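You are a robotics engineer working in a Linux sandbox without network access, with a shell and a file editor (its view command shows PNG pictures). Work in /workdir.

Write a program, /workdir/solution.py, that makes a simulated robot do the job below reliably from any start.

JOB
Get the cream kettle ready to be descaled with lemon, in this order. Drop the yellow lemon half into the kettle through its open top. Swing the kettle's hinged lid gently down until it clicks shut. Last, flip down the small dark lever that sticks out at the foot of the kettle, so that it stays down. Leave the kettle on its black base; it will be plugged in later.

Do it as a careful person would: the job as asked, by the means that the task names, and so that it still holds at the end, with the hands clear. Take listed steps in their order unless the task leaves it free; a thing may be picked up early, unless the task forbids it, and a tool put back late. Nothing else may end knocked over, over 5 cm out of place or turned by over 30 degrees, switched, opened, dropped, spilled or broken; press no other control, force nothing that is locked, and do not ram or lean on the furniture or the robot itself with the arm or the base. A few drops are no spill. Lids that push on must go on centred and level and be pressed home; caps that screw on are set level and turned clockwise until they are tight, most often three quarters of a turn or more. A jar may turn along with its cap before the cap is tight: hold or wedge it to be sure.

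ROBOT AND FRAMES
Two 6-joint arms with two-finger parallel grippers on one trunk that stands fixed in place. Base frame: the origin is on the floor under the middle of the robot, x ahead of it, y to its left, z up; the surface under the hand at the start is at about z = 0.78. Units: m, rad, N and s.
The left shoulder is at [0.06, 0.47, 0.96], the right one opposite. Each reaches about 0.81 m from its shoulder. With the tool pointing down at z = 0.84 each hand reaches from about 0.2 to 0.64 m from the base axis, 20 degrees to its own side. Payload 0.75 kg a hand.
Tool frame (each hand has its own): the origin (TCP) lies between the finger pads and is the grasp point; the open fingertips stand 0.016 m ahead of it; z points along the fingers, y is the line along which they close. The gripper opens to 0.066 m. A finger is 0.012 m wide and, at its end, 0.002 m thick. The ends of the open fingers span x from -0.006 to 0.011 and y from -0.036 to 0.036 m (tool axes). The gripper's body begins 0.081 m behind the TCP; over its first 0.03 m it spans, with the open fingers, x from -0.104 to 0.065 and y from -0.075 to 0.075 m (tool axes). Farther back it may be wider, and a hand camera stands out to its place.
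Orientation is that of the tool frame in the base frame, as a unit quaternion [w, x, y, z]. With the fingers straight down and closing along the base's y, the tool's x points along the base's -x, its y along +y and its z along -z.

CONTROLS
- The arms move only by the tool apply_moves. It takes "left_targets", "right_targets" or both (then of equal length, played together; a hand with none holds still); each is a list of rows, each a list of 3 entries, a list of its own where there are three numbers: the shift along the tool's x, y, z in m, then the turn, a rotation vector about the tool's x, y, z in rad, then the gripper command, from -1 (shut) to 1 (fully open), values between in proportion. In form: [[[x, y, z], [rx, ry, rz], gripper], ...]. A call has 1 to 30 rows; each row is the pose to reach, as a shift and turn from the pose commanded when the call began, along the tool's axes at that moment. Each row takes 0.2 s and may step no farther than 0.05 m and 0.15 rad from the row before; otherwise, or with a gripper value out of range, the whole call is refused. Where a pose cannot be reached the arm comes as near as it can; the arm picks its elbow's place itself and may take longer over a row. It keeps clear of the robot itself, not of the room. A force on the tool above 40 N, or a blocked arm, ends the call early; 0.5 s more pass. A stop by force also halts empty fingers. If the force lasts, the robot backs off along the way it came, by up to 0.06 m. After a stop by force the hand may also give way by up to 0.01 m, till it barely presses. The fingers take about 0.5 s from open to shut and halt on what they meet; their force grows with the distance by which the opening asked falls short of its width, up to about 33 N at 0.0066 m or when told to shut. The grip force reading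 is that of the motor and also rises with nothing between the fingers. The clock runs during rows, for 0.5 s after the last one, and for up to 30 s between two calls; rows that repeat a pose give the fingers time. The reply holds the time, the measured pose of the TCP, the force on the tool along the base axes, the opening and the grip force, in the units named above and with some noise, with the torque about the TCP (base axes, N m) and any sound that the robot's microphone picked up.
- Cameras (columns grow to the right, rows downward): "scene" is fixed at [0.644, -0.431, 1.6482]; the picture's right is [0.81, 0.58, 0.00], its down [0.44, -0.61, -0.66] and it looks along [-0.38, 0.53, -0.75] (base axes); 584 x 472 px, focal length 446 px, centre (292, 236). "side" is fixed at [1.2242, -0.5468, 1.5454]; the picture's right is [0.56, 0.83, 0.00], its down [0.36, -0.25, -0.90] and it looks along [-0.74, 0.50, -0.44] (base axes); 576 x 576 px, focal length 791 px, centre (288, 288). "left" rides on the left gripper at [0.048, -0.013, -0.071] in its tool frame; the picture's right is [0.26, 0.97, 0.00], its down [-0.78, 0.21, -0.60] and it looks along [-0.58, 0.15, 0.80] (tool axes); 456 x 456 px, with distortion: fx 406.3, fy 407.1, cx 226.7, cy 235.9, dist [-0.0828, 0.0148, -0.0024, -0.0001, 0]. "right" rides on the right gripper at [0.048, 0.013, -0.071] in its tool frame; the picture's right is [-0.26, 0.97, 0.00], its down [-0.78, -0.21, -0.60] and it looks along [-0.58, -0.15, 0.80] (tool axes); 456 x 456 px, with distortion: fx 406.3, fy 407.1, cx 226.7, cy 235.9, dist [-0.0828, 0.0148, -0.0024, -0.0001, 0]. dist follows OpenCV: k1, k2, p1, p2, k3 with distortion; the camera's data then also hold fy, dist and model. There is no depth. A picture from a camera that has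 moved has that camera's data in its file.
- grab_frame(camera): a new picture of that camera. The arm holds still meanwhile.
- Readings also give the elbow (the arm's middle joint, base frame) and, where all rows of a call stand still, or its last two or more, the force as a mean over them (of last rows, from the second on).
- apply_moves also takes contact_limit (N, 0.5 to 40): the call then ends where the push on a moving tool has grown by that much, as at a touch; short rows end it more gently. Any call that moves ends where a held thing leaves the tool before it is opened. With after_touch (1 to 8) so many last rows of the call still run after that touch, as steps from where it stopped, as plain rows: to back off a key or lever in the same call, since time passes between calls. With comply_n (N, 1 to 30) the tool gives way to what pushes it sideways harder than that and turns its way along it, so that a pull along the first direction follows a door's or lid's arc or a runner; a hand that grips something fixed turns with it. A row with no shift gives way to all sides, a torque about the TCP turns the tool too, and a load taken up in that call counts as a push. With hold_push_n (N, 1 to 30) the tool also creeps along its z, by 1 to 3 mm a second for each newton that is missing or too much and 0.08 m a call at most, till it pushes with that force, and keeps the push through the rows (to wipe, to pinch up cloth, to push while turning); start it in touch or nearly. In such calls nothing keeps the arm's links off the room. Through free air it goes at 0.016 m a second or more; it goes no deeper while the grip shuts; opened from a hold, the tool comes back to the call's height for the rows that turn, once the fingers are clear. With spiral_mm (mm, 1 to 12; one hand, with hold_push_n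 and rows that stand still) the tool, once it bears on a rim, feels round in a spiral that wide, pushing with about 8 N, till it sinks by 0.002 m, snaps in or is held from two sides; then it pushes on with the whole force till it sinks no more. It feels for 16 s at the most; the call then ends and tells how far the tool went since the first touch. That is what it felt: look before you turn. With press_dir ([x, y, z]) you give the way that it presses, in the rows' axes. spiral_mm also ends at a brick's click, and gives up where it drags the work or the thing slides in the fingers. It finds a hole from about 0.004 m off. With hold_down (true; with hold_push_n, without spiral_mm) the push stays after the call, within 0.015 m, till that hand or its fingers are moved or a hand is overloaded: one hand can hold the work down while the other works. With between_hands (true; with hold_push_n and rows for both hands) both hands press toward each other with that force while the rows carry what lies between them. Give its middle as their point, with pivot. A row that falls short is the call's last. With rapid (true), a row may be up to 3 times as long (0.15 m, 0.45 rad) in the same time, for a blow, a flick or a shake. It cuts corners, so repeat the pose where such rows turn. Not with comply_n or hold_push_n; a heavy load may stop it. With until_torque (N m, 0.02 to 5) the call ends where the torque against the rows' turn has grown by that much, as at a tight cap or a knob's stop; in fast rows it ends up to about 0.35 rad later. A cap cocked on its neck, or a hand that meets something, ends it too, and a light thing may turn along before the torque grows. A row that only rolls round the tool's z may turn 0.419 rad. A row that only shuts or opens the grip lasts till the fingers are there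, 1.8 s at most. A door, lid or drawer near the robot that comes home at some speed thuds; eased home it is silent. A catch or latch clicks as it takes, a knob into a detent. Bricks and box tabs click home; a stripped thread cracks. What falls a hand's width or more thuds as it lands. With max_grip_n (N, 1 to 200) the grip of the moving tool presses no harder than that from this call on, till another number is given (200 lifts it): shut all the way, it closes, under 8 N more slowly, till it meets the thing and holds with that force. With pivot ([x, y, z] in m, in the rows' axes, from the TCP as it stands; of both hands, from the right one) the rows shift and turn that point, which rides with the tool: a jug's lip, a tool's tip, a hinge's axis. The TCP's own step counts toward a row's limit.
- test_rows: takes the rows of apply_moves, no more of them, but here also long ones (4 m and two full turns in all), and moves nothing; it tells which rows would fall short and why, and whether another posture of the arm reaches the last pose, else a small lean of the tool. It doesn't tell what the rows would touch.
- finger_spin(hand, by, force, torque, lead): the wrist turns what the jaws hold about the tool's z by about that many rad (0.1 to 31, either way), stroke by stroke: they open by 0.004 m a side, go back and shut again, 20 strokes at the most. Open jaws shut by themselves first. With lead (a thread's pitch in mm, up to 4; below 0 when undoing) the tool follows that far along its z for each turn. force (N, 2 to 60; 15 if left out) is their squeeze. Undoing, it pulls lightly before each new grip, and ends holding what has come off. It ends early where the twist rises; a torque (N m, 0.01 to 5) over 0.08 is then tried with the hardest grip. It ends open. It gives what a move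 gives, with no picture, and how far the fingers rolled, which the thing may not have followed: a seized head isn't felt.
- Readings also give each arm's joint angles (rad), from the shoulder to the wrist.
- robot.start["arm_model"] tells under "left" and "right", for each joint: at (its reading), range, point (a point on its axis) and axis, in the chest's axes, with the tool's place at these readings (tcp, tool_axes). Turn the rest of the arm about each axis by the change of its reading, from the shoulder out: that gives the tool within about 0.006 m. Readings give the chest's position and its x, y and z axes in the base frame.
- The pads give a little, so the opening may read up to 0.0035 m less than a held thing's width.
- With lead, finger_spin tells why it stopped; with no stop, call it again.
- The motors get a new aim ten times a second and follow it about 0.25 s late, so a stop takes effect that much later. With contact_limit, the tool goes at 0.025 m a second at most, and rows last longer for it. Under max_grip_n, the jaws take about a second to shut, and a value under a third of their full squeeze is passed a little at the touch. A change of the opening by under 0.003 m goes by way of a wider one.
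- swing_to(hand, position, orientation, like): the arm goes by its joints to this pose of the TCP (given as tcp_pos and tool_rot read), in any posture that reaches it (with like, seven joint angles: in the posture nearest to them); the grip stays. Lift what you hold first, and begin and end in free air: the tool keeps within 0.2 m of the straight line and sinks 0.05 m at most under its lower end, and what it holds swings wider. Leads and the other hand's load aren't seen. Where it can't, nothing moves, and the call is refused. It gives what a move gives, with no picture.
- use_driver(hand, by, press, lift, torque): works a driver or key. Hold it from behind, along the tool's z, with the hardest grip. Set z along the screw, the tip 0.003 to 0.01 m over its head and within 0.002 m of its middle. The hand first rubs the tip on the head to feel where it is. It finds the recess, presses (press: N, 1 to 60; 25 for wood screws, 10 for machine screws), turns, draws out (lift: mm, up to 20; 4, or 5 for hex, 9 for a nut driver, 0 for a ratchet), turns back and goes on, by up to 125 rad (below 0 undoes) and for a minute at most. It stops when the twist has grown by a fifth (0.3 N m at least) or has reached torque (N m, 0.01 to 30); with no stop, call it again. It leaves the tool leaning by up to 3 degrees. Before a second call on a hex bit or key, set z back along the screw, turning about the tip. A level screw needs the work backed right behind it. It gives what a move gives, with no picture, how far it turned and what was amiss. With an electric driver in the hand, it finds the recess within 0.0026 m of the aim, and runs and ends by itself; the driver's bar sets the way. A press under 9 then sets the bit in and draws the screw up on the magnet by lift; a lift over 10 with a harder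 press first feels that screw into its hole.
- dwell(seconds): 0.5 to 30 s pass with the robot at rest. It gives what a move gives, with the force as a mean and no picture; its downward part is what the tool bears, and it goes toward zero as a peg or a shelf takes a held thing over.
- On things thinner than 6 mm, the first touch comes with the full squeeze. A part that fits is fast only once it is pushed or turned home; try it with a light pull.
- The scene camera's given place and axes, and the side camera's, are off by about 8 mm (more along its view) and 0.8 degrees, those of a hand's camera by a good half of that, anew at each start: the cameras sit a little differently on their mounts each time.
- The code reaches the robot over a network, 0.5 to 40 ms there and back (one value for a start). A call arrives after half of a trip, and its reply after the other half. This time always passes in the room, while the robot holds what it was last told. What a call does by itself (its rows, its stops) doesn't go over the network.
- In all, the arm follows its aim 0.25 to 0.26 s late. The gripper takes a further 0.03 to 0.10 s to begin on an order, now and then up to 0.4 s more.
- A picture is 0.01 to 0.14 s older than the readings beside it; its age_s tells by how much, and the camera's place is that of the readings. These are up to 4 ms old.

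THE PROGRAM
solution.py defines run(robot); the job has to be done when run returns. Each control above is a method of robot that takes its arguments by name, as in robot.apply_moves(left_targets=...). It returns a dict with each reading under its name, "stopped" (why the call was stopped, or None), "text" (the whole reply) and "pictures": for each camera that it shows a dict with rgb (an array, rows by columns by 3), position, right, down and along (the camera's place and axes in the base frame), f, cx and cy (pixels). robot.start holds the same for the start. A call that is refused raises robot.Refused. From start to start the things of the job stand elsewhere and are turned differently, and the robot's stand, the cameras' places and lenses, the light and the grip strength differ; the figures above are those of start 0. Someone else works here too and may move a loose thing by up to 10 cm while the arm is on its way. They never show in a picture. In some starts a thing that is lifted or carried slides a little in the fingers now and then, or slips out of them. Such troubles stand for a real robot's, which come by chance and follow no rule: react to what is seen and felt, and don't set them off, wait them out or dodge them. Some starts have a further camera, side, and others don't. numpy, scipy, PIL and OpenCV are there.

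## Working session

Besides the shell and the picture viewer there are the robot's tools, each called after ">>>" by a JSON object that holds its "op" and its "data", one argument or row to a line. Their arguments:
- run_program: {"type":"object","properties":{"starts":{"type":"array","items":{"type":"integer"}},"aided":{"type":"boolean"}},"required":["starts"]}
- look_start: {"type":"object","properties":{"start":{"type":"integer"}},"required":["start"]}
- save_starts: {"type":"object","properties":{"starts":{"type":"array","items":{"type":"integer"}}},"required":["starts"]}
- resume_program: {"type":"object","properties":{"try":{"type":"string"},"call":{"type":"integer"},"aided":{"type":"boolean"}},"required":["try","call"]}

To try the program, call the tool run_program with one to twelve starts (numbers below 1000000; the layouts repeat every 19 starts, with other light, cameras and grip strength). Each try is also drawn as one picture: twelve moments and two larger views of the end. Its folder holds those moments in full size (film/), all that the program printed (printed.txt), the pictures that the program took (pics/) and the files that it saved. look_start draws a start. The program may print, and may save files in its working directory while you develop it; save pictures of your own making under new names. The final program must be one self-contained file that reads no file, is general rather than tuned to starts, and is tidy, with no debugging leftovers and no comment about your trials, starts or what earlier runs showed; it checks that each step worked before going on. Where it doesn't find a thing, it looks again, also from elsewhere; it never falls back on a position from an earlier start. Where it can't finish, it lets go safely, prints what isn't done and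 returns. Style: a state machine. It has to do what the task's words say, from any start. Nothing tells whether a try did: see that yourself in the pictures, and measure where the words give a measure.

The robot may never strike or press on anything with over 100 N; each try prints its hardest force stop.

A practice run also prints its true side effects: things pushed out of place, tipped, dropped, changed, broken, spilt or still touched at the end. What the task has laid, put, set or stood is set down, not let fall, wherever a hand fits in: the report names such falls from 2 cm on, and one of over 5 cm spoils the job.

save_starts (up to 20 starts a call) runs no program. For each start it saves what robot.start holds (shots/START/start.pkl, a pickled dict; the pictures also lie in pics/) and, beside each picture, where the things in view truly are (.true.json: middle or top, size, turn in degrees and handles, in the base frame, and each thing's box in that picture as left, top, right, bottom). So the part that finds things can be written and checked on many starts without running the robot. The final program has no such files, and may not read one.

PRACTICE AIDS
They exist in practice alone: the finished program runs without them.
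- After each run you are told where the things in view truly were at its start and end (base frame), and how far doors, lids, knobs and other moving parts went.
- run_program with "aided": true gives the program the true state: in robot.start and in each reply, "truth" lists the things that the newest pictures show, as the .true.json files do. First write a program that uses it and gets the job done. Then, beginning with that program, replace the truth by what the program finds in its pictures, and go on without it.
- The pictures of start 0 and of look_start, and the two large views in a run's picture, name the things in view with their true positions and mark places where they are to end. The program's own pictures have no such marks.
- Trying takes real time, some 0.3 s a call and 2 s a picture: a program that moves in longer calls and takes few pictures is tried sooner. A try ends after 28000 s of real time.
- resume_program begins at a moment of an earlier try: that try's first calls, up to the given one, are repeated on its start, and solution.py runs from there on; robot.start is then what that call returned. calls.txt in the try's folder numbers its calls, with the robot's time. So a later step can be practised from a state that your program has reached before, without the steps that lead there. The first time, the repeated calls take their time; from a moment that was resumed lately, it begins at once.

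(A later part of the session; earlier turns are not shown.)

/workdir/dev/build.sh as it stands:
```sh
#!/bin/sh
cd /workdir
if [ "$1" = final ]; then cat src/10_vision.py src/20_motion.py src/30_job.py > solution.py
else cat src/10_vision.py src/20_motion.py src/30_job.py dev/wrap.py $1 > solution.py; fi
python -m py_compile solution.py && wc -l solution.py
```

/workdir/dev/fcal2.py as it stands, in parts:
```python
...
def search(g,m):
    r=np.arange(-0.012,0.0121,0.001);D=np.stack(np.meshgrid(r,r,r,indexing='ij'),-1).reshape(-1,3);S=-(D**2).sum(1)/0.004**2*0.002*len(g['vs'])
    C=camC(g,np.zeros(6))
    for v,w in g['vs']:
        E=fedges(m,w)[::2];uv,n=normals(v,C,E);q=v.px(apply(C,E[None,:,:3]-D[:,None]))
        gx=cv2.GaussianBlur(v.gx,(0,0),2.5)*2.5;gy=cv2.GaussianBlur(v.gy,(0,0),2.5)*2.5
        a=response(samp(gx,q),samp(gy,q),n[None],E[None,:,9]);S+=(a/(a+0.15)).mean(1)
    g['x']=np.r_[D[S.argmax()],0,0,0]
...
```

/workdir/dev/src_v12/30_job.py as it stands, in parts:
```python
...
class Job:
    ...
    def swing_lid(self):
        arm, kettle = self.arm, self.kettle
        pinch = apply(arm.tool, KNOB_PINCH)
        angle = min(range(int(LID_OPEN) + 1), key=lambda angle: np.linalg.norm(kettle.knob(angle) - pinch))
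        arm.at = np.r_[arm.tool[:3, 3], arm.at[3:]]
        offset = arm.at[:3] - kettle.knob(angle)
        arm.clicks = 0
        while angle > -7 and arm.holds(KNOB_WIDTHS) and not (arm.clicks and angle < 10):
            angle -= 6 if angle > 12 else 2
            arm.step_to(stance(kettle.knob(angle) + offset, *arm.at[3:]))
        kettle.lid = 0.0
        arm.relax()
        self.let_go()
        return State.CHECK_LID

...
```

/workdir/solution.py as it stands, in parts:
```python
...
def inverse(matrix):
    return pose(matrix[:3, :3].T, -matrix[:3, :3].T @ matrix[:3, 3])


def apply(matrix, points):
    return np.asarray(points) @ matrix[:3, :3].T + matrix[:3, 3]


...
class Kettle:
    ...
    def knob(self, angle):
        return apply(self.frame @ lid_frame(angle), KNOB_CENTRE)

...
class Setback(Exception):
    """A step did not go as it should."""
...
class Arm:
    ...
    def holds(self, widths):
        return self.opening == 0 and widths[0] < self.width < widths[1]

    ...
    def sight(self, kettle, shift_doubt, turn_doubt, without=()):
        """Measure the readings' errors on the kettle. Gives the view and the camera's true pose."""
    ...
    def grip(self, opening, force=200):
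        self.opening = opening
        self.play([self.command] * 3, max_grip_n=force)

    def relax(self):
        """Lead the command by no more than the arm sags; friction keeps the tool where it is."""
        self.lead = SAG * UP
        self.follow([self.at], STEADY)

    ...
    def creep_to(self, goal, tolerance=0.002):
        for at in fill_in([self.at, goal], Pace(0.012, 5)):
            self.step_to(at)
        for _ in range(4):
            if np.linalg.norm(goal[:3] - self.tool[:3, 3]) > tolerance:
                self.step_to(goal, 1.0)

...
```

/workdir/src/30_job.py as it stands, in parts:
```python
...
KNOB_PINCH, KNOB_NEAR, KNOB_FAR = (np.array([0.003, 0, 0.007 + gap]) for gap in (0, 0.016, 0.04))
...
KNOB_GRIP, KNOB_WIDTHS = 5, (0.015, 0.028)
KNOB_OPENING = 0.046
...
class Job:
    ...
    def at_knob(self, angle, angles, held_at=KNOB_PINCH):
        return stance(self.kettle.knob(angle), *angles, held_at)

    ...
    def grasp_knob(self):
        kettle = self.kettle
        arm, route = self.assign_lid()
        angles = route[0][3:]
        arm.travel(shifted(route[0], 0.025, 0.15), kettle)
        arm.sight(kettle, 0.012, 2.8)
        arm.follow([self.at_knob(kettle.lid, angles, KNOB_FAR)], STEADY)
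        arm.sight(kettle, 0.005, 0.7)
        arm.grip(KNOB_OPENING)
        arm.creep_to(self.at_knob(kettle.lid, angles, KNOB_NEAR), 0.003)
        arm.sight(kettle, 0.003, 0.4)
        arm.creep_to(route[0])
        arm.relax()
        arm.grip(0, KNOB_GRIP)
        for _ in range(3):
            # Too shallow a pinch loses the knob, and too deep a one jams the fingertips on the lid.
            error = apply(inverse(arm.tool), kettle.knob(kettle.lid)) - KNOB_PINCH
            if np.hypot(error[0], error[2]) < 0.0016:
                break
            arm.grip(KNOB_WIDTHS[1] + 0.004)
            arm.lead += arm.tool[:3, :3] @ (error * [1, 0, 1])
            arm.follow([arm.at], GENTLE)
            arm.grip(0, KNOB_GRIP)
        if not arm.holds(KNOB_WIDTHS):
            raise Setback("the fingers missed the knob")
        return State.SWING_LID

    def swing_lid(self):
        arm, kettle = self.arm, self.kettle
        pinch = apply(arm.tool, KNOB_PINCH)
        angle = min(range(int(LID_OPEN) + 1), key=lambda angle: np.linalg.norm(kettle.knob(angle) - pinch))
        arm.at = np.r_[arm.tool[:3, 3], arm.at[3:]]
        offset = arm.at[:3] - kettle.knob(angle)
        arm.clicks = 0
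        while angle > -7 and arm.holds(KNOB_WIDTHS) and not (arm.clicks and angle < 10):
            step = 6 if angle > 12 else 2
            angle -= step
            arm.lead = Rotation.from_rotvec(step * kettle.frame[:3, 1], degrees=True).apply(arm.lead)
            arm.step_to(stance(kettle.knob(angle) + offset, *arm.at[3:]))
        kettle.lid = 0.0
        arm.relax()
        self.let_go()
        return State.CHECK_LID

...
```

```bash
cd /workdir && ls runs | tail -30; for r in runs/016_*; do echo $r; sed -n '/== grasp_knob/,/== check_lid/p' $r/log.txt | cut -c1-210 | tail -42; done | head -150
```

```text
012_start207
012_start208
012_start209
012_start210
012_start211
013_start204
014_start204
014_start207
014_start212
014_start213
014_start214
014_start215
014_start216
014_start217
014_start218
014_start219
014_start220
014_start221
015_start200
015_start204
015_start211
015_start216
015_start217
015_start220
016_start200
016_start204
016_start212
016_start216
016_start217
016_start220
runs/016_start200
 53 t=89.1 r n=3 p=[ 0.5162 -0.0975  1.0876] miss=[-1.   0.1 -2.4] lead=[0.5 1.5 1. ] ang=[77. 60.  0.] w=0.046 gf=0.0 F=[-16.5, -9.0, -5.3] 
 54 t=90.3 r n=3 p=[ 0.5182 -0.0907  1.0848] miss=[-0.5  0.1 -1.2] lead=[0.6 1.5 2.3] ang=[77. 60.  0.] w=0.046 gf=0.0 F=[-18.1, -10.3, -4.9] 
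 55 ['right'] half=[0.546, -0.041, 0.827]/0 kettle=[0.52, -0.031, 0.894]/0 lid=[0.52, -0.074, 1.072]/81.8 switch=[0.423, -0.056, 0.818]/0.0
    fit10 q=0.61 shift=[ 0.  -0.2  0.6] turn=[-0.  -0.  -0.1]
 56 t=93.3 r n=3 p=[ 0.5194 -0.0833  1.082 ] miss=[-0.8  0.7 -0. ] lead=[0.5 1.5 3.2] ang=[77. 60.  0.] w=0.046 gf=0.1 F=[-17.7, -10.1, -5.5] 
 57 t=94.4 r n=3 p=[ 0.5214 -0.0762  1.0774] miss=[-0.3  1.  -0.6] lead=[0.5 1.5 3.2] ang=[77. 60.  0.] w=0.046 gf=0.0 F=[-17.4, -9.5, -4.7] 
 58 t=95.4 r n=2 p=[ 0.5217 -0.0762  1.0775] miss=[-0.   1.  -0.5] lead=[0. 0. 2.] ang=[77. 60.  0.] w=0.046 gf=0.1 F=[-4.9, -2.2, 0.6] 
 59 t=98.1 r n=3 p=[ 0.5213 -0.0748  1.0778] miss=[-0.4  2.4 -0.2] lead=[0. 0. 2.] ang=[77. 60.  0.] w=0.0229 gf=6.6 F=[4.6, 2.9, 7.0] 
 60 t=99.5 r n=3 p=[ 0.5217 -0.0759  1.0772] miss=[-0.   1.3 -0.8] lead=[0. 0. 2.] ang=[77. 60.  0.] w=0.0318 gf=0.0 F=[1.5, -0.5, 3.3] 
 61 t=100.4 r n=2 p=[ 0.5228 -0.0778  1.076 ] miss=[ 1.1 -0.6 -2. ] lead=[-0.5 -2.1  2.3] ang=[77. 60.  0.] w=0.0318 gf=0.2 F=[8.3, 4.5, 5.6] 
 62 t=102.2 r n=3 p=[ 0.5216 -0.0773  1.0756] miss=[-0.1 -0.1 -2.4] lead=[-0.5 -2.1  2.3] ang=[77. 60.  0.] w=0.0232 gf=3.1 F=[1.1, 1.6, 2.1] 
 63 t=103.5 r n=3 p=[ 0.5218 -0.0776  1.0751] miss=[ 0.1 -0.4 -2.9] lead=[-0.5 -2.1  2.3] ang=[77. 60.  0.] w=0.0319 gf=0.1 F=[9.2, 4.5, 4.7] 
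 64 t=104.5 r n=2 p=[ 0.5218 -0.0778  1.0743] miss=[ 0.1 -0.6 -3.7] lead=[-0.4 -1.9  4.8] ang=[77. 60.  0.] w=0.0319 gf=0.0 F=[0.7, 1.0, -1.0] 
 65 t=106.7 r n=3 p=[ 0.5211 -0.0783  1.0747] miss=[-0.6 -1.1 -3.3] lead=[-0.4 -1.9  4.8] ang=[77. 60.  0.] w=0.0227 gf=6.7 F=[5.2, 1.9, 3.9] 
 66 t=108.1 r n=3 p=[ 0.5215 -0.0787  1.0741] miss=[-0.2 -1.5 -3.9] lead=[-0.4 -1.9  4.8] ang=[77. 60.  0.] w=0.0316 gf=0.1 F=[-5.6, -1.4, -1.6] 
 67 t=109.0 r n=2 p=[ 0.5218 -0.0785  1.0753] miss=[ 0.1 -1.3 -2.7] lead=[-0.1 -0.6  8.2] ang=[77. 60.  0.] w=0.0316 gf=0.1 F=[-11.9, -6.4, -5.4] 
 68 t=111.2 r n=3 p=[ 0.5209 -0.078   1.0752] miss=[-0.8 -0.8 -2.8] lead=[-0.1 -0.6  8.2] ang=[77. 60.  0.] w=0.0228 gf=4.1 F=[-13.4, -5.0, -1.1] 
 69 ['right'] half=[0.546, -0.041, 0.827]/0 kettle=[0.52, -0.032, 0.894]/0 lid=[0.52, -0.074, 1.072]/81.5 switch=[0.424, -0.056, 0.818]/0.0
== swing_lid
 70 t=112.4 r n=3 p=[ 0.5208 -0.0722  1.0759] miss=[-0.2 -2.3 -0.1] lead=[-0.1  0.2  8.2] ang=[77. 60.  0.] w=0.0228 gf=3.6 F=[-17.9, -11.1, -0.6] 
 71 t=113.5 r n=3 p=[ 0.5209 -0.0616  1.076 ] miss=[-0.2  0.1 -0. ] lead=[-0.1  2.3  8.1] ang=[77. 60.  0.] w=0.023 gf=4.5 F=[-19.1, -11.6, -1.1] 
 72 t=114.7 r n=3 p=[ 0.5206 -0.0525  1.0747] miss=[-0.6  1.1 -0.5] lead=[-0.1  3.1  7.9] ang=[77. 60.  0.] w=0.0231 gf=4.0 F=[-18.5, -12.0, 0.1] 
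 73 t=115.8 r n=3 p=[ 0.5208 -0.0445  1.0727] miss=[-0.5  1.2 -0.8] lead=[-0.1  3.7  7.5] ang=[77. 60.  0.] w=0.0231 gf=4.3 F=[-19.0, -12.3, 0.4] 
 74 t=117.0 r n=3 p=[ 0.5209 -0.0365  1.0698] miss=[-0.5  1.4 -1.1] lead=[-0.1  4.1  7.1] ang=[77. 60.  0.] w=0.0231 gf=5.2 F=[-17.4, -12.8, 0.2] 
 75 t=118.2 r n=3 p=[ 0.5209 -0.0276  1.0655] miss=[-0.6  2.9 -2.1] lead=[-0.1  4.4  6.9] ang=[77. 60.  0.] w=0.0232 gf=4.4 F=[-15.7, -11.4, -0.7] 
 76 t=119.3 r n=3 p=[ 0.5211 -0.0219  1.0614] miss=[-0.5  1.5 -2.1] lead=[-0.   3.4  7.4] ang=[77. 60.  0.] w=0.0232 gf=4.3 F=[-19.4, -15.1, 0.4] 
 77 t=120.5 r n=3 p=[ 0.5214 -0.0156  1.0565] miss=[-0.3  1.2 -2.2] lead=[-0.   3.6  8.1] ang=[77. 60.  0.] w=0.0232 gf=5.5 F=[-20.8, -15.3, 0.0] 
 78 t=121.6 r n=3 p=[ 0.5211 -0.01    1.0515] miss=[-0.7  0.8 -1.8] lead=[-0.   4.1  8.9] ang=[77. 60.  0.] w=0.0233 gf=4.7 F=[-17.0, -15.5, 0.3] 
 79 t=122.8 r n=3 p=[ 0.5221 -0.0044  1.0459] miss=[ 0.3  0.9 -1.3] lead=[-0.   5.   9.2] ang=[77. 60.  0.] w=0.0233 gf=5.0 F=[-20.6, -17.6, -0.4] 
 80 t=123.9 r n=3 p=[0.5221 0.0017 1.0382] miss=[ 0.2  2.2 -2.4] lead=[-0.   5.8  9. ] ang=[77. 60.  0.] w=0.0234 gf=5.1 F=[-21.6, -16.7, 0.9] 
 81 t=125.1 r n=3 p=[0.5221 0.0059 1.0329] miss=[ 0.2  2.4 -0.7] lead=[0.  5.6 9.7] ang=[77. 60.  0.] w=0.0234 gf=5.8 F=[-18.3, -15.7, -0.8] 
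 82 t=126.0 r n=2 p=[0.5221 0.0067 1.0323] miss=[0.1 2.  1.2] lead=[0.  4.6 9.5] ang=[77. 60.  0.] w=0.0234 gf=5.3 F=[-12.9, -10.2, 0.8] 
 83 t=127.0 r n=2 p=[0.5212 0.0092 1.0312] miss=[-0.8  3.4  2.6] lead=[0. 4. 9.] ang=[77. 60.  0.] w=0.0235 gf=5.9 F=[-10.5, -9.9, 1.4] 
 84 t=127.9 r n=2 p=[0.5217 0.0099 1.03  ] miss=[-0.3  3.1  3.9] lead=[0.  2.3 7.4] ang=[77. 60.  0.] w=0.0235 gf=5.7 F=[3.5, 1.6, 6.6] 
 85 t=128.9 r n=2 p=[0.5217 0.0106 1.0274] miss=[-0.3  2.8  3.8] lead=[0.  0.7 4.9] ang=[77. 60.  0.] w=0.0235 gf=5.6 F=[7.8, 5.0, 6.5] 
 86 t=129.8 r n=2 p=[0.5206 0.01   1.0223] miss=[-1.4  1.4  1.3] lead=[ 0.  -0.7  2.4] ang=[77. 60.  0.] w=0.0235 gf=5.7 F=[7.6, 6.9, 5.7]  heard: click
 87 t=130.8 r n=2 p=[0.5206 0.0103 1.0217] miss=[-1.4  1.7  0.7] lead=[0. 0. 2.] ang=[77. 60.  0.] w=0.0235 gf=5.2 F=[-3.7, -1.1, 2.2] 
 88 ['right'] half=[0.542, -0.037, 0.827]/1 kettle=[0.517, -0.027, 0.894]/1 lid=[0.519, 0.016, 1.019]/-0.0 switch=[0.419, -0.046, 0.818]/0.0
 89 t=132.2 r n=3 p=[0.5208 0.0096 1.0201] miss=[-1.2  1.  -0.9] lead=[0. 0. 2.] ang=[77. 60.  0.] w=0.0465 gf=0.1 F=[3.0, 1.0, 5.4] 
 90 t=133.7 r n=5 p=[ 0.5173 -0.0292  1.0476] miss=[  4.8   4.4 -23.4] lead=[0. 0. 0.] ang=[77. 60.  0.] w=0.0465 gf=0.0 F=[20.0, 12.4, 0.5] 
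 91 t=135.1 r n=3 p=[ 0.5176 -0.0303  1.0477] miss=[  5.1   3.3 -23.3] lead=[0. 0. 0.] ang=[77. 60.  0.] w=0.0662 gf=0.1 F=[18.5, 13.5, 0.9] 
== check_lid
runs/016_start204
 46 t=77.8 r n=9 p=[ 0.4641 -0.2792  1.1016] miss=[-2.1  0.2 -1.8] lead=[0. 0. 0.] ang=[89. 55.  0.] w=0.0659 gf=0.1 F=[-18.5, 1.1, -7.2] 
 47 ['right'] half=[0.489, -0.081, 0.827]/0 kettle=[0.47, -0.081, 0.894]/0 lid=[0.47, -0.124, 1.072]/81.8 switch=[0.373, -0.106, 0.818]/0.0
    fit08 q=0.63 shift=[ 0.1 -1.1  1.6] turn=[ 0.3  1.1 -1.9]
 48 t=83.0 r n=8 p=[ 0.4661 -0.1656  1.101 ] miss=[-1.  -3.5 -0.4] lead=[0. 0. 0.] ang=[89. 55.  0.] w=0.0659 gf=0.0 F=[-18.0, -8.2, -6.4] 
 49 ['right'] half=[0.489, -0.081, 0.827]/0 kettle=[0.47, -0.081, 0.894]/0 lid=[0.47, -0.124, 1.072]/81.8 switch=[0.373, -0.106, 0.818]/0.0
    fit09 q=0.62 shift=[-0.9 -3.4  1.4] turn=[0.3 0.2 0.2]
 50 t=86.2 r n=3 p=[ 0.4699 -0.1656  1.1028] miss=[ 2.8 -3.4  1.5] lead=[0. 0. 0.] ang=[89. 55.  0.] w=0.0459 gf=0.1 F=[-18.3, -7.0, -5.6] 
 51 t=87.6 r n=4 p=[ 0.467  -0.1526  1.094 ] miss=[-0.2 -0.3 -0.4] lead=[-1.6  2.1 -0.5] ang=[89. 55.  0.] w=0.0459 gf=0.1 F=[8.8, 1.4, 4.9] 
 52 t=88.9 r n=4 p=[ 0.4656 -0.1432  1.0916] miss=[-1.7 -0.7  4. ] lead=[-1.6  2.1 -0.5] ang=[89. 55.  0.] w=0.0459 gf=0.1 F=[-1.1, -2.0, 3.0] 
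 53 t=89.9 r n=2 p=[ 0.4671 -0.1428  1.0895] miss=[-0.2 -0.3  1.9] lead=[-0.7  2.1 -3.8] ang=[89. 55.  0.] w=0.0459 gf=0.0 F=[1.6, -0.6, 5.7] 
 54 ['right'] half=[0.489, -0.081, 0.827]/0 kettle=[0.47, -0.081, 0.894]/0 lid=[0.47, -0.124, 1.072]/81.8 switch=[0.373, -0.106, 0.818]/0.0
    fit10 q=0.64 shift=[-0.8 -1.1  0.4] turn=[ 0.1 -0.   0.1]
 55 t=92.9 r n=3 p=[ 0.4672 -0.1348  1.0848] miss=[-0.2  1.1  1.8] lead=[-0.7  3.8 -4.4] ang=[89. 55.  0.] w=0.0459 gf=0.1 F=[3.9, 0.4, 6.7] 
 56 t=94.0 r n=3 p=[ 0.4676 -0.1285  1.0786] miss=[0.1 0.8 0.2] lead=[-0.7  3.5 -5.2] ang=[89. 55.  0.] w=0.0459 gf=0.0 F=[0.1, -0.4, 5.2] 
 57 t=95.0 r n=2 p=[ 0.4662 -0.1291  1.0785] miss=[-1.3  0.2  0.1] lead=[0. 0. 2.] ang=[89. 55.  0.] w=0.0459 gf=0.0 F=[-16.0, -6.4, -7.2] 
 58 t=97.8 r n=3 p=[ 0.4673 -0.1297  1.0787] miss=[-0.2 -0.4  0.3] lead=[0. 0. 2.] ang=[89. 55.  0.] w=0.0233 gf=4.5 F=[-9.4, -3.0, -0.2] 
 59 ['right'] half=[0.489, -0.082, 0.827]/0 kettle=[0.47, -0.082, 0.894]/0 lid=[0.47, -0.125, 1.072]/82.0 switch=[0.373, -0.105, 0.818]/0.0
== swing_lid
 60 t=99.0 r n=3 p=[ 0.4671 -0.1255  1.0793] miss=[-0.3 -3.9 -0.2] lead=[0.  0.2 2. ] ang=[89. 55.  0.] w=0.0233 gf=4.9 F=[-16.0, -8.8, -0.2] 
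 61 t=100.1 r n=3 p=[ 0.4672 -0.1157  1.0795] miss=[-0.2 -2.3 -0. ] lead=[0.  2.9 2. ] ang=[89. 55.  0.] w=0.0233 gf=4.8 F=[-17.8, -10.2, -2.3] 
 62 t=101.3 r n=3 p=[ 0.4672 -0.1063  1.0784] miss=[-0.3 -1.  -0.3] lead=[0.  4.3 1.6] ang=[89. 55.  0.] w=0.0233 gf=4.3 F=[-17.0, -11.5, -1.8] 
 63 t=102.4 r n=3 p=[ 0.4673 -0.0979  1.0768] miss=[-0.3 -0.5 -0.2] lead=[0.  4.5 1.2] ang=[89. 55.  0.] w=0.0233 gf=4.2 F=[-17.1, -11.7, -1.1] 
 64 t=103.5 r n=3 p=[ 0.4672 -0.0903  1.0739] miss=[-0.5 -0.7 -0.5] lead=[0.  4.6 0.7] ang=[89. 55.  0.] w=0.0233 gf=4.2 F=[-16.5, -11.4, -0.9] 
 65 t=104.7 r n=3 p=[ 0.4674 -0.0822  1.0707] miss=[-0.3 -0.  -0.4] lead=[0.  4.7 0.2] ang=[89. 55.  0.] w=0.0233 gf=4.9 F=[-18.7, -11.9, -1.0] 
 66 t=105.8 r n=3 p=[ 0.4674 -0.0744  1.0658] miss=[-0.4  0.7 -1.2] lead=[ 0.   4.7 -0.3] ang=[89. 55.  0.] w=0.0233 gf=4.4 F=[-18.7, -13.3, -0.5] 
 67 t=107.0 r n=3 p=[ 0.4674 -0.0677  1.0606] miss=[-0.4  0.8 -1.6] lead=[ 0.   4.6 -0.4] ang=[89. 55.  0.] w=0.0233 gf=4.1 F=[-18.6, -13.5, -0.6] 
 68 t=108.1 r n=3 p=[ 0.4675 -0.0616  1.0546] miss=[-0.4  0.9 -2.2] lead=[ 0.   4.5 -0.2] ang=[89. 55.  0.] w=0.0233 gf=4.4 F=[-19.4, -12.0, 0.4] 
 69 t=109.3 r n=3 p=[ 0.4673 -0.0571  1.0494] miss=[-0.6 -0.1 -1.3] lead=[0.  4.4 0.4] ang=[89. 55.  0.] w=0.0233 gf=4.0 F=[-19.4, -13.9, 0.3] 
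 70 t=110.5 r n=3 p=[ 0.4674 -0.0525  1.0435] miss=[-0.6 -0.3 -0.6] lead=[0.  4.5 0.4] ang=[89. 55.  0.] w=0.0233 gf=5.3 F=[-9.7, -8.7, 0.4] 
 71 t=111.6 r n=3 p=[ 0.4679 -0.048   1.0367] miss=[-0.1  0.2 -0.4] lead=[ 0.   4.5 -0.1] ang=[89. 55.  0.] w=0.0233 gf=4.7 F=[-9.5, -8.5, -0.4] 
 72 t=112.5 r n=2 p=[ 0.468  -0.0464  1.0353] miss=[-0.   0.6  0.7] lead=[ 0.   4.5 -0.3] ang=[89. 55.  0.] w=0.0233 gf=4.4 F=[-4.6, -5.7, 2.0] 
 73 t=113.5 r n=2 p=[ 0.4672 -0.044   1.0333] miss=[-0.8  1.9  1.2] lead=[ 0.   4.5 -0.4] ang=[89. 55.  0.] w=0.0233 gf=4.5 F=[-3.4, -4.3, 3.9] 
 74 t=114.4 r n=2 p=[ 0.4675 -0.0427  1.0319] miss=[-0.5  2.2  2.3] lead=[ 0.   3.6 -0.9] ang=[89. 55.  0.] w=0.0233 gf=4.0 F=[1.0, -1.5, 6.1] 
 75 t=115.4 r n=2 p=[ 0.4669 -0.0417  1.0296] miss=[-1.1  2.2  2.5] lead=[ 0.   2.5 -2.2] ang=[89. 55.  0.] w=0.0233 gf=4.7 F=[2.0, -0.1, 6.0] 
 76 t=116.3 r n=2 p=[ 0.4669 -0.0408  1.0265] miss=[-1.2  2.3  2. ] lead=[ 0.3  1.2 -3.7] ang=[89. 55.  0.] w=0.0233 gf=4.1 F=[3.5, 0.8, 6.9] 
 77 t=117.3 r n=2 p=[ 0.4667 -0.0399  1.024 ] miss=[-1.4  2.4  2.1] lead=[ 0.6 -0.1 -4.7] ang=[89. 55.  0.] w=0.0233 gf=4.2 F=[7.5, 3.4, 8.3]  heard: click
 78 t=118.2 r n=2 p=[ 0.4667 -0.0399  1.0239] miss=[-1.4  2.4  2. ] lead=[0. 0. 2.] ang=[89. 55.  0.] w=0.0233 gf=4.6 F=[-2.0, -0.7, 1.3] 
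 79 ['right'] half=[0.486, -0.079, 0.827]/0 kettle=[0.468, -0.078, 0.894]/0 lid=[0.47, -0.034, 1.018]/-0.0 switch=[0.37, -0.097, 0.818]/0.0
 80 t=119.7 r n=3 p=[ 0.4673 -0.0408  1.0235] miss=[-0.8  1.5  1.6] lead=[0. 0. 2.] ang=[89. 55.  0.] w=0.0457 gf=0.1 F=[-2.4, -0.2, 0.2] 
 81 t=121.2 r n=5 p=[ 0.4697 -0.082   1.0567] miss=[  2.    1.3 -15.2] lead=[0. 0. 0.] ang=[89. 55.  0.] w=0.0457 gf=0.1 F=[13.5, 7.7, -1.4] 
 82 t=122.6 r n=3 p=[ 0.4694 -0.0829  1.0582] miss=[  1.7   0.4 -13.7] lead=[0. 0. 0.] ang=[89. 55.  0.] w=0.0656 gf=0.1 F=[19.4, 10.2, 2.5] 
== check_lid
runs/016_start212
== grasp_knob
 46 t=78.1 r n=10 p=[ 0.4657 -0.2843  1.1015] miss=[-4.  -2.6 -1.9] lead=[0. 0. 0.] ang=[90. 55.  0.] w=0.0661 gf=0.1 F=[-16.2, -0.8, -5.7] 
 47 ['right'] half=[0.478, -0.071, 0.827]/0 kettle=[0.47, -0.081, 0.894]/0 lid=[0.47, -0.124, 1.072]/81.8 switch=[0.373, -0.106, 0.818]/0.0
    fit08 q=0.61 shift=[-6.5 -6.8  8.3] turn=[-2.7 -0.5 -1.6]
 48 t=83.5 r n=8 p=[ 0.468  -0.1679  1.1009] miss=[-2.7 -3.5 -0.4] lead=[0. 0. 0.] ang=[90. 55.  0.] w=0.0661 gf=0.1 F=[-15.4, -7.3, -5.1] 
 49 ['right'] half=[0.478, -0.071, 0.827]/0 kettle=[0.47, -0.081, 0.894]/0 lid=[0.47, -0.124, 1.072]/81.8 switch=[0.373, -0.106, 0.818]/0.0
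    fit09 q=0.62 shift=[-2.7 -3.5 -0.8] turn=[0.7 0.2 0.4]
 50 t=86.6 r n=3 p=[ 0.4724 -0.1703  1.1011] miss=[ 1.8 -5.8 -0.2] lead=[0. 0. 0.] ang=[90. 55.  0.] w=0.0458 gf=0.0 F=[-15.8, -6.6, -6.5] 
 51 t=88.0 r n=4 p=[ 0.4696 -0.1527  1.0991] miss=[-1.1  1.9  4.6] lead=[-0.8  4.   0. ] ang=[90. 55.  0.] w=0.0458 gf=0.1 F=[-0.7, -2.5, 3.8] 
 52 t=89.3 r n=4 p=[ 0.47   -0.1448  1.0891] miss=[-0.7  0.   1.5] lead=[-0.6  3.1 -3.1] ang=[90. 55.  0.] w=0.0458 gf=0.0 F=[-0.8, -1.6, 4.2] 
 53 ['right'] half=[0.478, -0.071, 0.827]/0 kettle=[0.47, -0.081, 0.894]/0 lid=[0.47, -0.124, 1.072]/81.8 switch=[0.373, -0.106, 0.818]/0.0
    fit10 q=0.59 shift=[-1.1 -1.1  0.1] turn=[0.1 0.1 0.1]
 54 t=92.2 r n=3 p=[ 0.4707 -0.1378  1.0837] miss=[-0.2  0.4  0.7] lead=[-0.6  3.1 -4.1] ang=[90. 55.  0.] w=0.0458 gf=0.1 F=[1.5, -1.2, 5.0] 
 55 t=93.4 r n=3 p=[ 0.4697 -0.1306  1.0773] miss=[-1.2  1.1 -1.1] lead=[-0.6  3.1 -4.1] ang=[90. 55.  0.] w=0.0458 gf=0.1 F=[-1.2, -2.3, 4.9] 
 56 t=94.3 r n=2 p=[ 0.4695 -0.1318  1.0783] miss=[-1.4 -0.1 -0.1] lead=[0. 0. 2.] ang=[90. 55.  0.] w=0.0458 gf=0.1 F=[-12.3, -3.5, -3.6] 
 57 t=97.6 r n=3 p=[ 0.4684 -0.1314  1.0781] miss=[-2.5  0.3 -0.3] lead=[0. 0. 2.] ang=[90. 55.  0.] w=0.0214 gf=5.8 F=[-7.9, -3.3, 0.4] 
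 58 ['right'] half=[0.478, -0.072, 0.827]/0 kettle=[0.471, -0.083, 0.894]/0 lid=[0.472, -0.124, 1.072]/80.6 switch=[0.375, -0.108, 0.818]/0.0
== swing_lid
 59 t=98.8 r n=3 p=[ 0.468  -0.1269  1.0786] miss=[-0.5 -3.6 -0.3] lead=[0.  0.2 2. ] ang=[90. 55.  0.] w=0.0214 gf=6.0 F=[-12.4, -8.5, 0.4] 
 60 t=99.9 r n=3 p=[ 0.4679 -0.1171  1.0788] miss=[-0.6 -2.  -0.1] lead=[0.  2.7 2. ] ang=[90. 55.  0.] w=0.0216 gf=6.3 F=[-14.4, -9.6, -1.1] 
 61 t=101.1 r n=3 p=[ 0.468  -0.1071  1.0775] miss=[-0.6 -0.1 -0.6] lead=[0.  3.8 1.7] ang=[90. 55.  0.] w=0.0216 gf=5.7 F=[-15.9, -10.5, -0.5] 
 62 t=102.2 r n=3 p=[ 0.4676 -0.099   1.0756] miss=[-1.   0.1 -0.8] lead=[0.  3.9 1.3] ang=[90. 55.  0.] w=0.0216 gf=5.2 F=[-15.1, -10.7, -0.4] 
 63 t=103.4 r n=3 p=[ 0.4678 -0.0919  1.0731] miss=[-0.9 -0.6 -0.7] lead=[0.2 4.  0.8] ang=[90. 55.  0.] w=0.0216 gf=5.9 F=[-17.1, -11.6, -0.7] 
 64 t=104.5 r n=3 p=[ 0.4675 -0.0838  1.0691] miss=[-1.3  0.1 -1.4] lead=[0.3 4.1 0.4] ang=[90. 55.  0.] w=0.0216 gf=5.7 F=[-15.9, -11.3, -1.1] 
 65 t=105.7 r n=3 p=[ 0.4673 -0.0761  1.0643] miss=[-1.5  0.7 -2.1] lead=[0.6 4.1 0.5] ang=[90. 55.  0.] w=0.0216 gf=5.9 F=[-16.7, -12.0, 0.2] 
 66 t=106.8 r n=3 p=[ 0.4674 -0.0694  1.0594] miss=[-1.5  0.8 -2.2] lead=[1.2 4.2 1.1] ang=[90. 55.  0.] w=0.0216 gf=5.7 F=[-18.9, -13.8, 0.2] 
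 67 t=108.0 r n=3 p=[ 0.4675 -0.0637  1.0549] miss=[-1.4  0.5 -1.3] lead=[1.7 4.2 1.8] ang=[90. 55.  0.] w=0.0216 gf=5.6 F=[-18.6, -14.6, -0.6] 
 68 t=109.1 r n=3 p=[ 0.4681 -0.0572  1.0484] miss=[-0.8  1.5 -1.7] lead=[2.2 4.4 1.8] ang=[90. 55.  0.] w=0.0216 gf=5.5 F=[-18.5, -14.1, 0.4] 
 69 t=110.3 r n=3 p=[ 0.4678 -0.0524  1.044 ] miss=[-1.2  1.5  0.5] lead=[2.3 4.  2. ] ang=[90. 55.  0.] w=0.0215 gf=5.7 F=[-13.1, -10.3, -0.1] 
 70 t=111.4 r n=3 p=[ 0.4673 -0.0471  1.037 ] miss=[-1.7  2.8  0.5] lead=[2.6 3.6 1.6] ang=[90. 55.  0.] w=0.0215 gf=5.2 F=[-15.7, -11.4, -0.2] 
 71 t=112.4 r n=2 p=[ 0.4678 -0.0462  1.0372] miss=[-1.2  2.5  3.2] lead=[3.3 2.1 1.5] ang=[90. 55.  0.] w=0.0212 gf=5.2 F=[-8.4, -4.6, 2.6] 
 72 t=113.3 r n=2 p=[ 0.4683 -0.0448  1.0358] miss=[-0.7  2.8  4.3] lead=[ 3.6  0.8 -0.5] ang=[90. 55.  0.] w=0.0212 gf=5.5 F=[-1.7, 0.5, 6.4] 
 73 t=114.3 r n=2 p=[ 0.4673 -0.0435  1.0331] miss=[-1.7  3.1  4.1] lead=[ 3.6 -0.8 -3.3] ang=[90. 55.  0.] w=0.0212 gf=4.9 F=[0.9, 3.3, 6.6] 
 74 t=115.2 r n=2 p=[ 0.4677 -0.0435  1.0279] miss=[-1.3  2.1  1.4] lead=[ 4.4 -2.7 -5.9] ang=[90. 55.  0.] w=0.0212 gf=4.7 F=[2.2, 4.7, 7.2] 
 75 t=116.1 r n=2 p=[ 0.467  -0.0438  1.0245] miss=[-2.   1.   0.6] lead=[ 4.8 -4.  -6.3] ang=[90. 55.  0.] w=0.0212 gf=5.3 F=[-1.1, 4.0, 6.0]  heard: click
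 76 t=117.1 r n=2 p=[ 0.4664 -0.0432  1.024 ] miss=[-2.6  1.6  0.1] lead=[0. 0. 2.] ang=[90. 55.  0.] w=0.0212 gf=5.1 F=[-8.8, -3.4, 0.4] 
 77 ['right'] half=[0.477, -0.067, 0.827]/1 kettle=[0.469, -0.078, 0.894]/1 lid=[0.471, -0.036, 1.02]/0.1 switch=[0.371, -0.094, 0.818]/0.0
 78 t=118.5 r n=3 p=[ 0.4686 -0.0448  1.0241] miss=[-0.4 -0.   0.2] lead=[0. 0. 2.] ang=[90. 55.  0.] w=0.0462 gf=0.0 F=[-8.9, -4.5, -0.6] 
 79 t=120.0 r n=5 p=[ 0.4719 -0.0843  1.0591] miss=[  3.2   1.4 -14.8] lead=[0. 0. 0.] ang=[90. 55.  0.] w=0.0462 gf=0.2 F=[16.8, 11.3, 1.1] 
 80 t=121.4 r n=3 p=[ 0.4723 -0.0855  1.0589] miss=[  3.6   0.2 -15. ] lead=[0. 0. 0.] ang=[90. 55.  0.] w=0.0664 gf=0.1 F=[18.0, 11.2, 1.9] 
== check_lid
runs/016_start216
 51 t=88.2 r n=4 p=[ 0.514  -0.1501  1.0977] miss=[-1.5 -1.1  3.2] lead=[ 0.   2.2 -0.8] ang=[83. 55.  0.] w=0.0459 gf=0.1 F=[-2.8, -2.2, 1.8] 
 52 t=89.5 r n=4 p=[ 0.5162 -0.1408  1.0864] miss=[-0.4 -1.5 -1.2] lead=[ 0.5  2.5 -2.7] ang=[83. 55.  0.] w=0.0459 gf=0.1 F=[-12.5, -5.6, -3.5] 
 53 ['right'] half=[0.522, -0.063, 0.827]/0 kettle=[0.52, -0.082, 0.894]/0 lid=[0.52, -0.124, 1.072]/81.8 switch=[0.423, -0.106, 0.818]/0.0
    fit10 q=0.65 shift=[-0.4  0.8  0.7] turn=[-0.  0. -0.]
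 54 t=92.6 r n=3 p=[ 0.5179 -0.1331  1.0813] miss=[ 0.6 -0.4 -1.7] lead=[ 2.   3.7 -2.7] ang=[83. 55.  0.] w=0.0459 gf=0.1 F=[-14.5, -6.5, -3.5] 
 55 t=93.7 r n=3 p=[ 0.5185 -0.1272  1.0781] miss=[ 0.4 -1.  -0.3] lead=[ 2.   3.7 -2. ] ang=[83. 55.  0.] w=0.0459 gf=0.1 F=[-14.1, -6.1, -3.2] 
 56 t=94.6 r n=2 p=[ 0.5186 -0.1272  1.0782] miss=[ 0.5 -1.  -0.2] lead=[0. 0. 2.] ang=[83. 55.  0.] w=0.0459 gf=0.0 F=[-4.6, -0.1, -0.8] 
 57 t=97.3 r n=3 p=[ 0.5198 -0.1285  1.0758] miss=[ 1.7 -2.3 -2.6] lead=[0. 0. 2.] ang=[83. 55.  0.] w=0.0235 gf=3.6 F=[3.2, 1.5, 0.3] 
 58 t=98.7 r n=3 p=[ 0.5197 -0.1287  1.0754] miss=[ 1.6 -2.5 -3. ] lead=[0. 0. 2.] ang=[83. 55.  0.] w=0.0316 gf=0.1 F=[-3.9, -1.7, -3.5] 
 59 t=99.6 r n=2 p=[ 0.5195 -0.1269  1.0797] miss=[ 1.4 -0.7  1.3] lead=[0.3 2.  4.6] ang=[83. 55.  0.] w=0.0316 gf=0.0 F=[-12.9, -4.8, -6.4] 
 60 t=101.3 r n=3 p=[ 0.52   -0.1267  1.0802] miss=[ 1.9 -0.5  1.8] lead=[0.3 2.  4.6] ang=[83. 55.  0.] w=0.0235 gf=6.0 F=[3.3, 0.5, 1.4] 
 61 t=102.7 r n=3 p=[ 0.5185 -0.1266  1.0817] miss=[ 0.4 -0.4  3.3] lead=[0.3 2.  4.6] ang=[83. 55.  0.] w=0.0323 gf=0.1 F=[-13.7, -4.7, -5.4] 
 62 t=103.6 r n=2 p=[ 0.5185 -0.1265  1.0817] miss=[ 0.4 -0.3  3.3] lead=[0.3 2.2 2.7] ang=[83. 55.  0.] w=0.0323 gf=0.1 F=[-5.2, -2.2, -0.2] 
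 63 t=105.3 r n=3 p=[ 0.5197 -0.1271  1.0816] miss=[ 1.6 -0.9  3.2] lead=[0.3 2.2 2.7] ang=[83. 55.  0.] w=0.0234 gf=3.8 F=[-3.9, -2.0, 0.0] 
 64 t=106.6 r n=3 p=[ 0.5191 -0.1265  1.0811] miss=[ 1.  -0.3  2.7] lead=[0.3 2.2 2.7] ang=[83. 55.  0.] w=0.0316 gf=0.1 F=[1.5, 0.7, 3.6] 
 65 t=107.5 r n=2 p=[ 0.5194 -0.1264  1.0785] miss=[ 1.3 -0.2  0.1] lead=[ 0.3  2.9 -0.5] ang=[83. 55.  0.] w=0.0316 gf=0.0 F=[5.4, 1.7, 5.7] 
 66 t=109.3 r n=3 p=[ 0.5201 -0.1264  1.0785] miss=[ 2.  -0.2  0.1] lead=[ 0.3  2.9 -0.5] ang=[83. 55.  0.] w=0.0233 gf=6.3 F=[9.1, 2.3, 7.0] 
 67 ['right'] half=[0.522, -0.063, 0.827]/0 kettle=[0.52, -0.082, 0.894]/0 lid=[0.52, -0.125, 1.072]/81.9 switch=[0.423, -0.105, 0.818]/0.0
== swing_lid
 68 t=110.4 r n=3 p=[ 0.52   -0.1184  1.0792] miss=[-0.2 -0.1 -0.1] lead=[ 0.3  2.8 -0.8] ang=[83. 55.  0.] w=0.0233 gf=6.9 F=[-17.4, -8.5, -5.2] 
 69 t=111.6 r n=3 p=[ 0.5199 -0.1115  1.0792] miss=[-0.4 -1.4 -0.1] lead=[ 0.3  2.7 -1.1] ang=[83. 55.  0.] w=0.0233 gf=6.6 F=[-17.2, -7.2, -5.8] 
```

```bash
cd /workdir && cat dev/summ2.py; cat > dev/swingstat.py <<'EOF'
import sys,re,glob,numpy as np
def vec(s,k):
    return np.array([float(x) for x in re.search(k+r"=\[([^\]]*)\]",s).group(1).replace(',',' ').split()])
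for r in sys.argv[1:]:
    try: L=open(r+"/log.txt").read().splitlines()
    except: continue
    if "== swing_lid" not in L: continue
    i=L.index("== swing_lid")
    pre=[l for l in L[:i] if " miss=" in l]
    npinch=0
    j=max(k for k,l in enumerate(L[:i]) if l=="== grasp_knob")
    pin=[l for l in L[j:i] if " miss=" in l and float(re.search(r"w=([\d.]+)",l).group(1))<0.028]
    rows=[]
    for l in L[i+1:]:
        if l.startswith("=="): break
        if " miss=" in l:
            rows.append(l)
            if "click" in l: break
    m=np.array([vec(l,"miss") for l in rows]); w=[float(re.search(r"w=([\d.]+)",l).group(1)) for l in rows]
    print(r[5:], "pinches",len(pin),"pinch miss",vec(pin[-1],"miss"),"n",len(rows),"rms",np.sqrt((m[3:]**2).mean(0)).round(1),"last5",m[-5:].mean(0).round(1),"w",w[0],min(w))
EOF
python dev/swingstat.py runs/012_* runs/014_* runs/015_* runs/016_*
```

```text
import sys,re,glob
for r in sys.argv[1:]:
    L=open(r+'/log.txt').read().splitlines();st='';o=[];w=[];sw=[]
    for l in L:
        if l.startswith('=='): st=l[3:];continue
        m=re.search(r'q=([-\d.]+)',l)
        if m:o.append(st.split('_')[-1][:3]+m[1][1:])
        m=re.search(r'share ([\d.]+)',l)
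        if m:o.append('Y'+m[1])
        m=re.search(r'likeliest \((.*?)\)',l)
        if m:o.append('<'+m[1].replace('.0','').replace(' ','')+'>')
        m=re.search(r'fit \[.* ([\d.]+) *\] area',l)
        if m:o.append('z%+.0f'%((float(m[1])-.78)*1000))
        m=re.search(r' w=([\d.]+) gf=([\d.]+)',l)
        if m and float(m[2])>2:(sw if 'knob' in st or 'lid' in st else w).append(round(float(m[1])*1000,1))
        if 'heard' in l:o.append('['+l[l.index('heard')+7:][:30]+']')
        if 'stop' in l.lower():o.append('STOP')
    print(r.split('/')[-1],*o,'| w',w[:1],w[-1:],'knob',min(sw,default=0),max(sw,default=0))
012_start200 pinches 1 pinch miss [-0.3  1.2 -0.2] n 18 rms [0.6 1.  1.6] last5 [0.1 0.5 0.5] w 0.0231 0.0228
012_start201 pinches 1 pinch miss [ 1.4 -0.7  0.3] n 17 rms [0.6 0.8 1.2] last5 [0.2 0.9 1.8] w 0.0236 0.0233
012_start202 pinches 1 pinch miss [-1.5  0.4 -0.8] n 18 rms [1.  1.3 1.8] last5 [-0.8  1.6  2.1] w 0.0234 0.0233
012_start203 pinches 1 pinch miss [ 0.8 -1.8  0. ] n 17 rms [0.3 0.9 1.5] last5 [0.2 1.3 1.2] w 0.0234 0.023
012_start204 pinches 1 pinch miss [-0.2 -0.5  3.1] n 5 rms [1.2 1.1 1.4] last5 [-0.3 -1.5  0.4] w 0.0235 0.0121
012_start205 pinches 1 pinch miss [ 1.  -0.2  0.6] n 18 rms [0.5 0.9 1.5] last5 [-0.   1.   1.4] w 0.0234 0.0234
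012_start206 pinches 1 pinch miss [-0.2 -2.2 -0.5] n 17 rms [0.8 1.2 2.1] last5 [0.9 1.7 2.8] w 0.0231 0.0231
012_start207 pinches 1 pinch miss [ 0.9 -0.8  2.3] n 18 rms [1.3 1.  1.6] last5 [0.9 1.1 1.9] w 0.0236 0.0236
012_start208 pinches 1 pinch miss [-0.2 -2.7 -0.2] n 18 rms [0.6 0.7 1.4] last5 [0.7 0.7 1.5] w 0.0234 0.0234
012_start209 pinches 1 pinch miss [-1.  -1.1  0.8] n 18 rms [0.8 1.2 1.7] last5 [-0.9  1.8  1.9] w 0.0234 0.0234
012_start210 pinches 1 pinch miss [-0.1 -0.7 -1.7] n 18 rms [1.3 0.9 1.7] last5 [1.6 0.4 1.9] w 0.0235 0.0233
012_start211 pinches 1 pinch miss [-1.4  0.   1.4] n 18 rms [0.8 1.2 1.6] last5 [-1.1  1.7  1.7] w 0.0235 0.0235
014_start204 pinches 1 pinch miss [-0.1 -0.1  1. ] n 18 rms [0.7 1.5 2. ] last5 [-1.1  2.6  3.2] w 0.0239 0.0236
014_start207 pinches 1 pinch miss [ 0.8 -2.2 -1.4] n 18 rms [1.3 0.8 1.5] last5 [1.7 0.3 1.1] w 0.0235 0.0235
014_start212 pinches 1 pinch miss [-2.3 -0.5  2.2] n 17 rms [1.  1.3 1.8] last5 [-0.7  2.1  2.3] w 0.0236 0.0236
014_start213 pinches 1 pinch miss [ 1.1 -2.4  0.7] n 18 rms [0.6 1.  1.5] last5 [0.3 1.1 1.4] w 0.0235 0.0233
014_start214 pinches 1 pinch miss [ 1.3 -0.6 -0.4] n 18 rms [1.  0.6 1.6] last5 [ 1.2 -0.2  2.6] w 0.0225 0.0225
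014_start215 pinches 1 pinch miss [-0.2 -2.  -0.9] n 17 rms [1.5 1.2 1.7] last5 [1.5 0.5 1.8] w 0.0237 0.0237
014_start216 pinches 1 pinch miss [ 1.8 -2.   2.6] n 9 rms [0.6 0.5 2.2] last5 [-0.4 -0.5  1.6] w 0.023 0.0136
014_start217 pinches 1 pinch miss [-1.3  1.1  2.7] n 17 rms [1.  1.6 1.9] last5 [-1.4  2.3  1.8] w 0.0232 0.0232
014_start218 pinches 1 pinch miss [ 1.3 -2.6  0.3] n 18 rms [1.5 1.1 1.5] last5 [ 1.7 -0.8  1.7] w 0.0236 0.0234
014_start219 pinches 1 pinch miss [ 1.4 -1.2 -1.3] n 18 rms [0.7 0.7 1.5] last5 [0.9 0.  2.3] w 0.0228 0.0228
014_start220 pinches 1 pinch miss [ 0.6 -1.8  2.6] n 2 rms [nan nan nan] last5 [-1.1 -2.8  1.6] w 0.0221 0.011
014_start221 pinches 1 pinch miss [-0.9  0.  -1.7] n 16 rms [0.9 0.4 1.3] last5 [-1.1 -0.4 -1.7] w 0.0239 0.0228
015_start200 pinches 1 pinch miss [ 0.3  1.  -3. ] n 17 rms [0.5 1.3 1.6] last5 [ 0.5  0.5 -0. ] w 0.0222 0.0221
015_start204 pinches 1 pinch miss [-0.1 -0.9  0. ] n 19 rms [0.7 1.5 2. ] last5 [-1.1  2.5  2.8] w 0.0235 0.023
015_start211 pinches 1 pinch miss [-1.8  0.8 -0.3] n 18 rms [0.4 1.2 1.2] last5 [-0.5  1.5  1.6] w 0.0235 0.0227
015_start216 pinches 1 pinch miss [ 1.5 -1.9 -1.2] n 17 rms [1.3 0.9 1.2] last5 [ 1.7 -0.2  0.4] w 0.0229 0.0229
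015_start217 pinches 1 pinch miss [-1.9  0.3  1.9] n 18 rms [1.1 1.9 2.1] last5 [-1.4  2.6  2.3] w 0.0232 0.0232
015_start220 pinches 1 pinch miss [ 0.6 -0.6 -1.1] n 18 rms [0.3 0.9 1.3] last5 [-0.2  1.1  1.6] w 0.0237 0.0237
016_start200 pinches 4 pinch miss [-0.8 -0.8 -2.8] n 17 rms [0.6 2.1 2.2] last5 [-0.5  2.5  2.6] w 0.0228 0.0228
016_start204 pinches 1 pinch miss [-0.2 -0.4  0.3] n 18 rms [0.7 1.4 1.5] last5 [-1.   2.2  2. ] w 0.0233 0.0233
016_start212 pinches 1 pinch miss [-2.5  0.3 -0.3] n 17 rms [1.3 1.8 2.2] last5 [-1.4  2.3  2.7] w 0.0214 0.0212
016_start216 pinches 4 pinch miss [ 2.  -0.2  0.1] n 17 rms [0.7 1.  0.6] last5 [ 1.1 -0.8 -0.5] w 0.0233 0.0233
016_start217 pinches 2 pinch miss [-0.7  0.2  0.4] n 17 rms [1.1 1.5 1.7] last5 [-1.   1.8  1.8] w 0.0234 0.0234
016_start220 pinches 4 pinch miss [-0.4  1.   2.2] n 17 rms [0.3 1.2 0.7] last5 [ 0.4 -1.3  0.2] w 0.0236 0.0236/workdir/dev/swingstat.py:20: RuntimeWarning: Mean of empty slice.
  print(r[5:], "pinches",len(pin),"pinch miss",vec(pin[-1],"miss"),"n",len(rows),"rms",np.sqrt((m[3:]**2).mean(0)).round(1),"last5",m[-5:].mean(0).round(1),"w",w[0],min(w))
numpy/_core/_methods.py:136: RuntimeWarning: invalid value encountered in divide
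  ret = um.true_divide(
```

```bash
cd /workdir && python - <<'EOF'
p='src/30_job.py'
s=open(p).read()
old=s[s.index("        arm.grip(KNOB_OPENING)\n        arm.creep_to(self.at_knob(kettle.lid, angles, KNOB_NEAR), 0.003)"):s.index("        if not arm.holds(KNOB_WIDTHS):\n            raise Setback(\"the fingers missed the knob\")")]
new='''        aim = KNOB_PINCH
        for _ in range(3):
            arm.grip(KNOB_OPENING)
            arm.creep_to(self.at_knob(kettle.lid, angles, KNOB_NEAR), 0.003)
            arm.sight(kettle, 0.003, 0.4)
            arm.creep_to(self.at_knob(kettle.lid, angles, aim))
            arm.relax()
            arm.grip(0, KNOB_GRIP)
            # Too shallow a pinch loses the knob, and too deep a one jams the fingertips on the lid.
            error = (apply(inverse(arm.tool), kettle.knob(kettle.lid)) - KNOB_PINCH) * [1, 0, 1]
            if np.linalg.norm(error) < 0.0022:
                break
            aim = aim - 0.5 * error
'''
s=s.replace(old,new)
old='''            step = 6 if angle > 12 else 2
            angle -= step
            arm.lead = Rotation.from_rotvec(step * kettle.frame[:3, 1], degrees=True).apply(arm.lead)
'''
new='''            angle -= 6 if angle > 12 else 2
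'''
assert old in s
s=s.replace(old,new)
open(p,'w').write(s)
EOF
dev/build.sh; sed -n '/def grasp_knob/,/def presses/p' solution.py
```

```text
1326 solution.py
    def grasp_knob(self):
        kettle = self.kettle
        arm, route = self.assign_lid()
        angles = route[0][3:]
        arm.travel(shifted(route[0], 0.025, 0.15), kettle)
        arm.sight(kettle, 0.012, 2.8)
        arm.follow([self.at_knob(kettle.lid, angles, KNOB_FAR)], STEADY)
        arm.sight(kettle, 0.005, 0.7)
        aim = KNOB_PINCH
        for _ in range(3):
            arm.grip(KNOB_OPENING)
            arm.creep_to(self.at_knob(kettle.lid, angles, KNOB_NEAR), 0.003)
            arm.sight(kettle, 0.003, 0.4)
            arm.creep_to(self.at_knob(kettle.lid, angles, aim))
            arm.relax()
            arm.grip(0, KNOB_GRIP)
            # Too shallow a pinch loses the knob, and too deep a one jams the fingertips on the lid.
            error = (apply(inverse(arm.tool), kettle.knob(kettle.lid)) - KNOB_PINCH) * [1, 0, 1]
            if np.linalg.norm(error) < 0.0022:
                break
            aim = aim - 0.5 * error
        if not arm.holds(KNOB_WIDTHS):
            raise Setback("the fingers missed the knob")
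        return State.SWING_LID

    def swing_lid(self):
        arm, kettle = self.arm, self.kettle
        pinch = apply(arm.tool, KNOB_PINCH)
        angle = min(range(int(LID_OPEN) + 1), key=lambda angle: np.linalg.norm(kettle.knob(angle) - pinch))
        arm.at = np.r_[arm.tool[:3, 3], arm.at[3:]]
        offset = arm.at[:3] - kettle.knob(angle)
        arm.clicks = 0
        while angle > -7 and arm.holds(KNOB_WIDTHS) and not (arm.clicks and angle < 10):
            angle -= 6 if angle > 12 else 2
            arm.step_to(stance(kettle.knob(angle) + offset, *arm.at[3:]))
        kettle.lid = 0.0
        arm.relax()
        self.let_go()
        return State.CHECK_LID

    # The lever

    def presses(self, arm):
```

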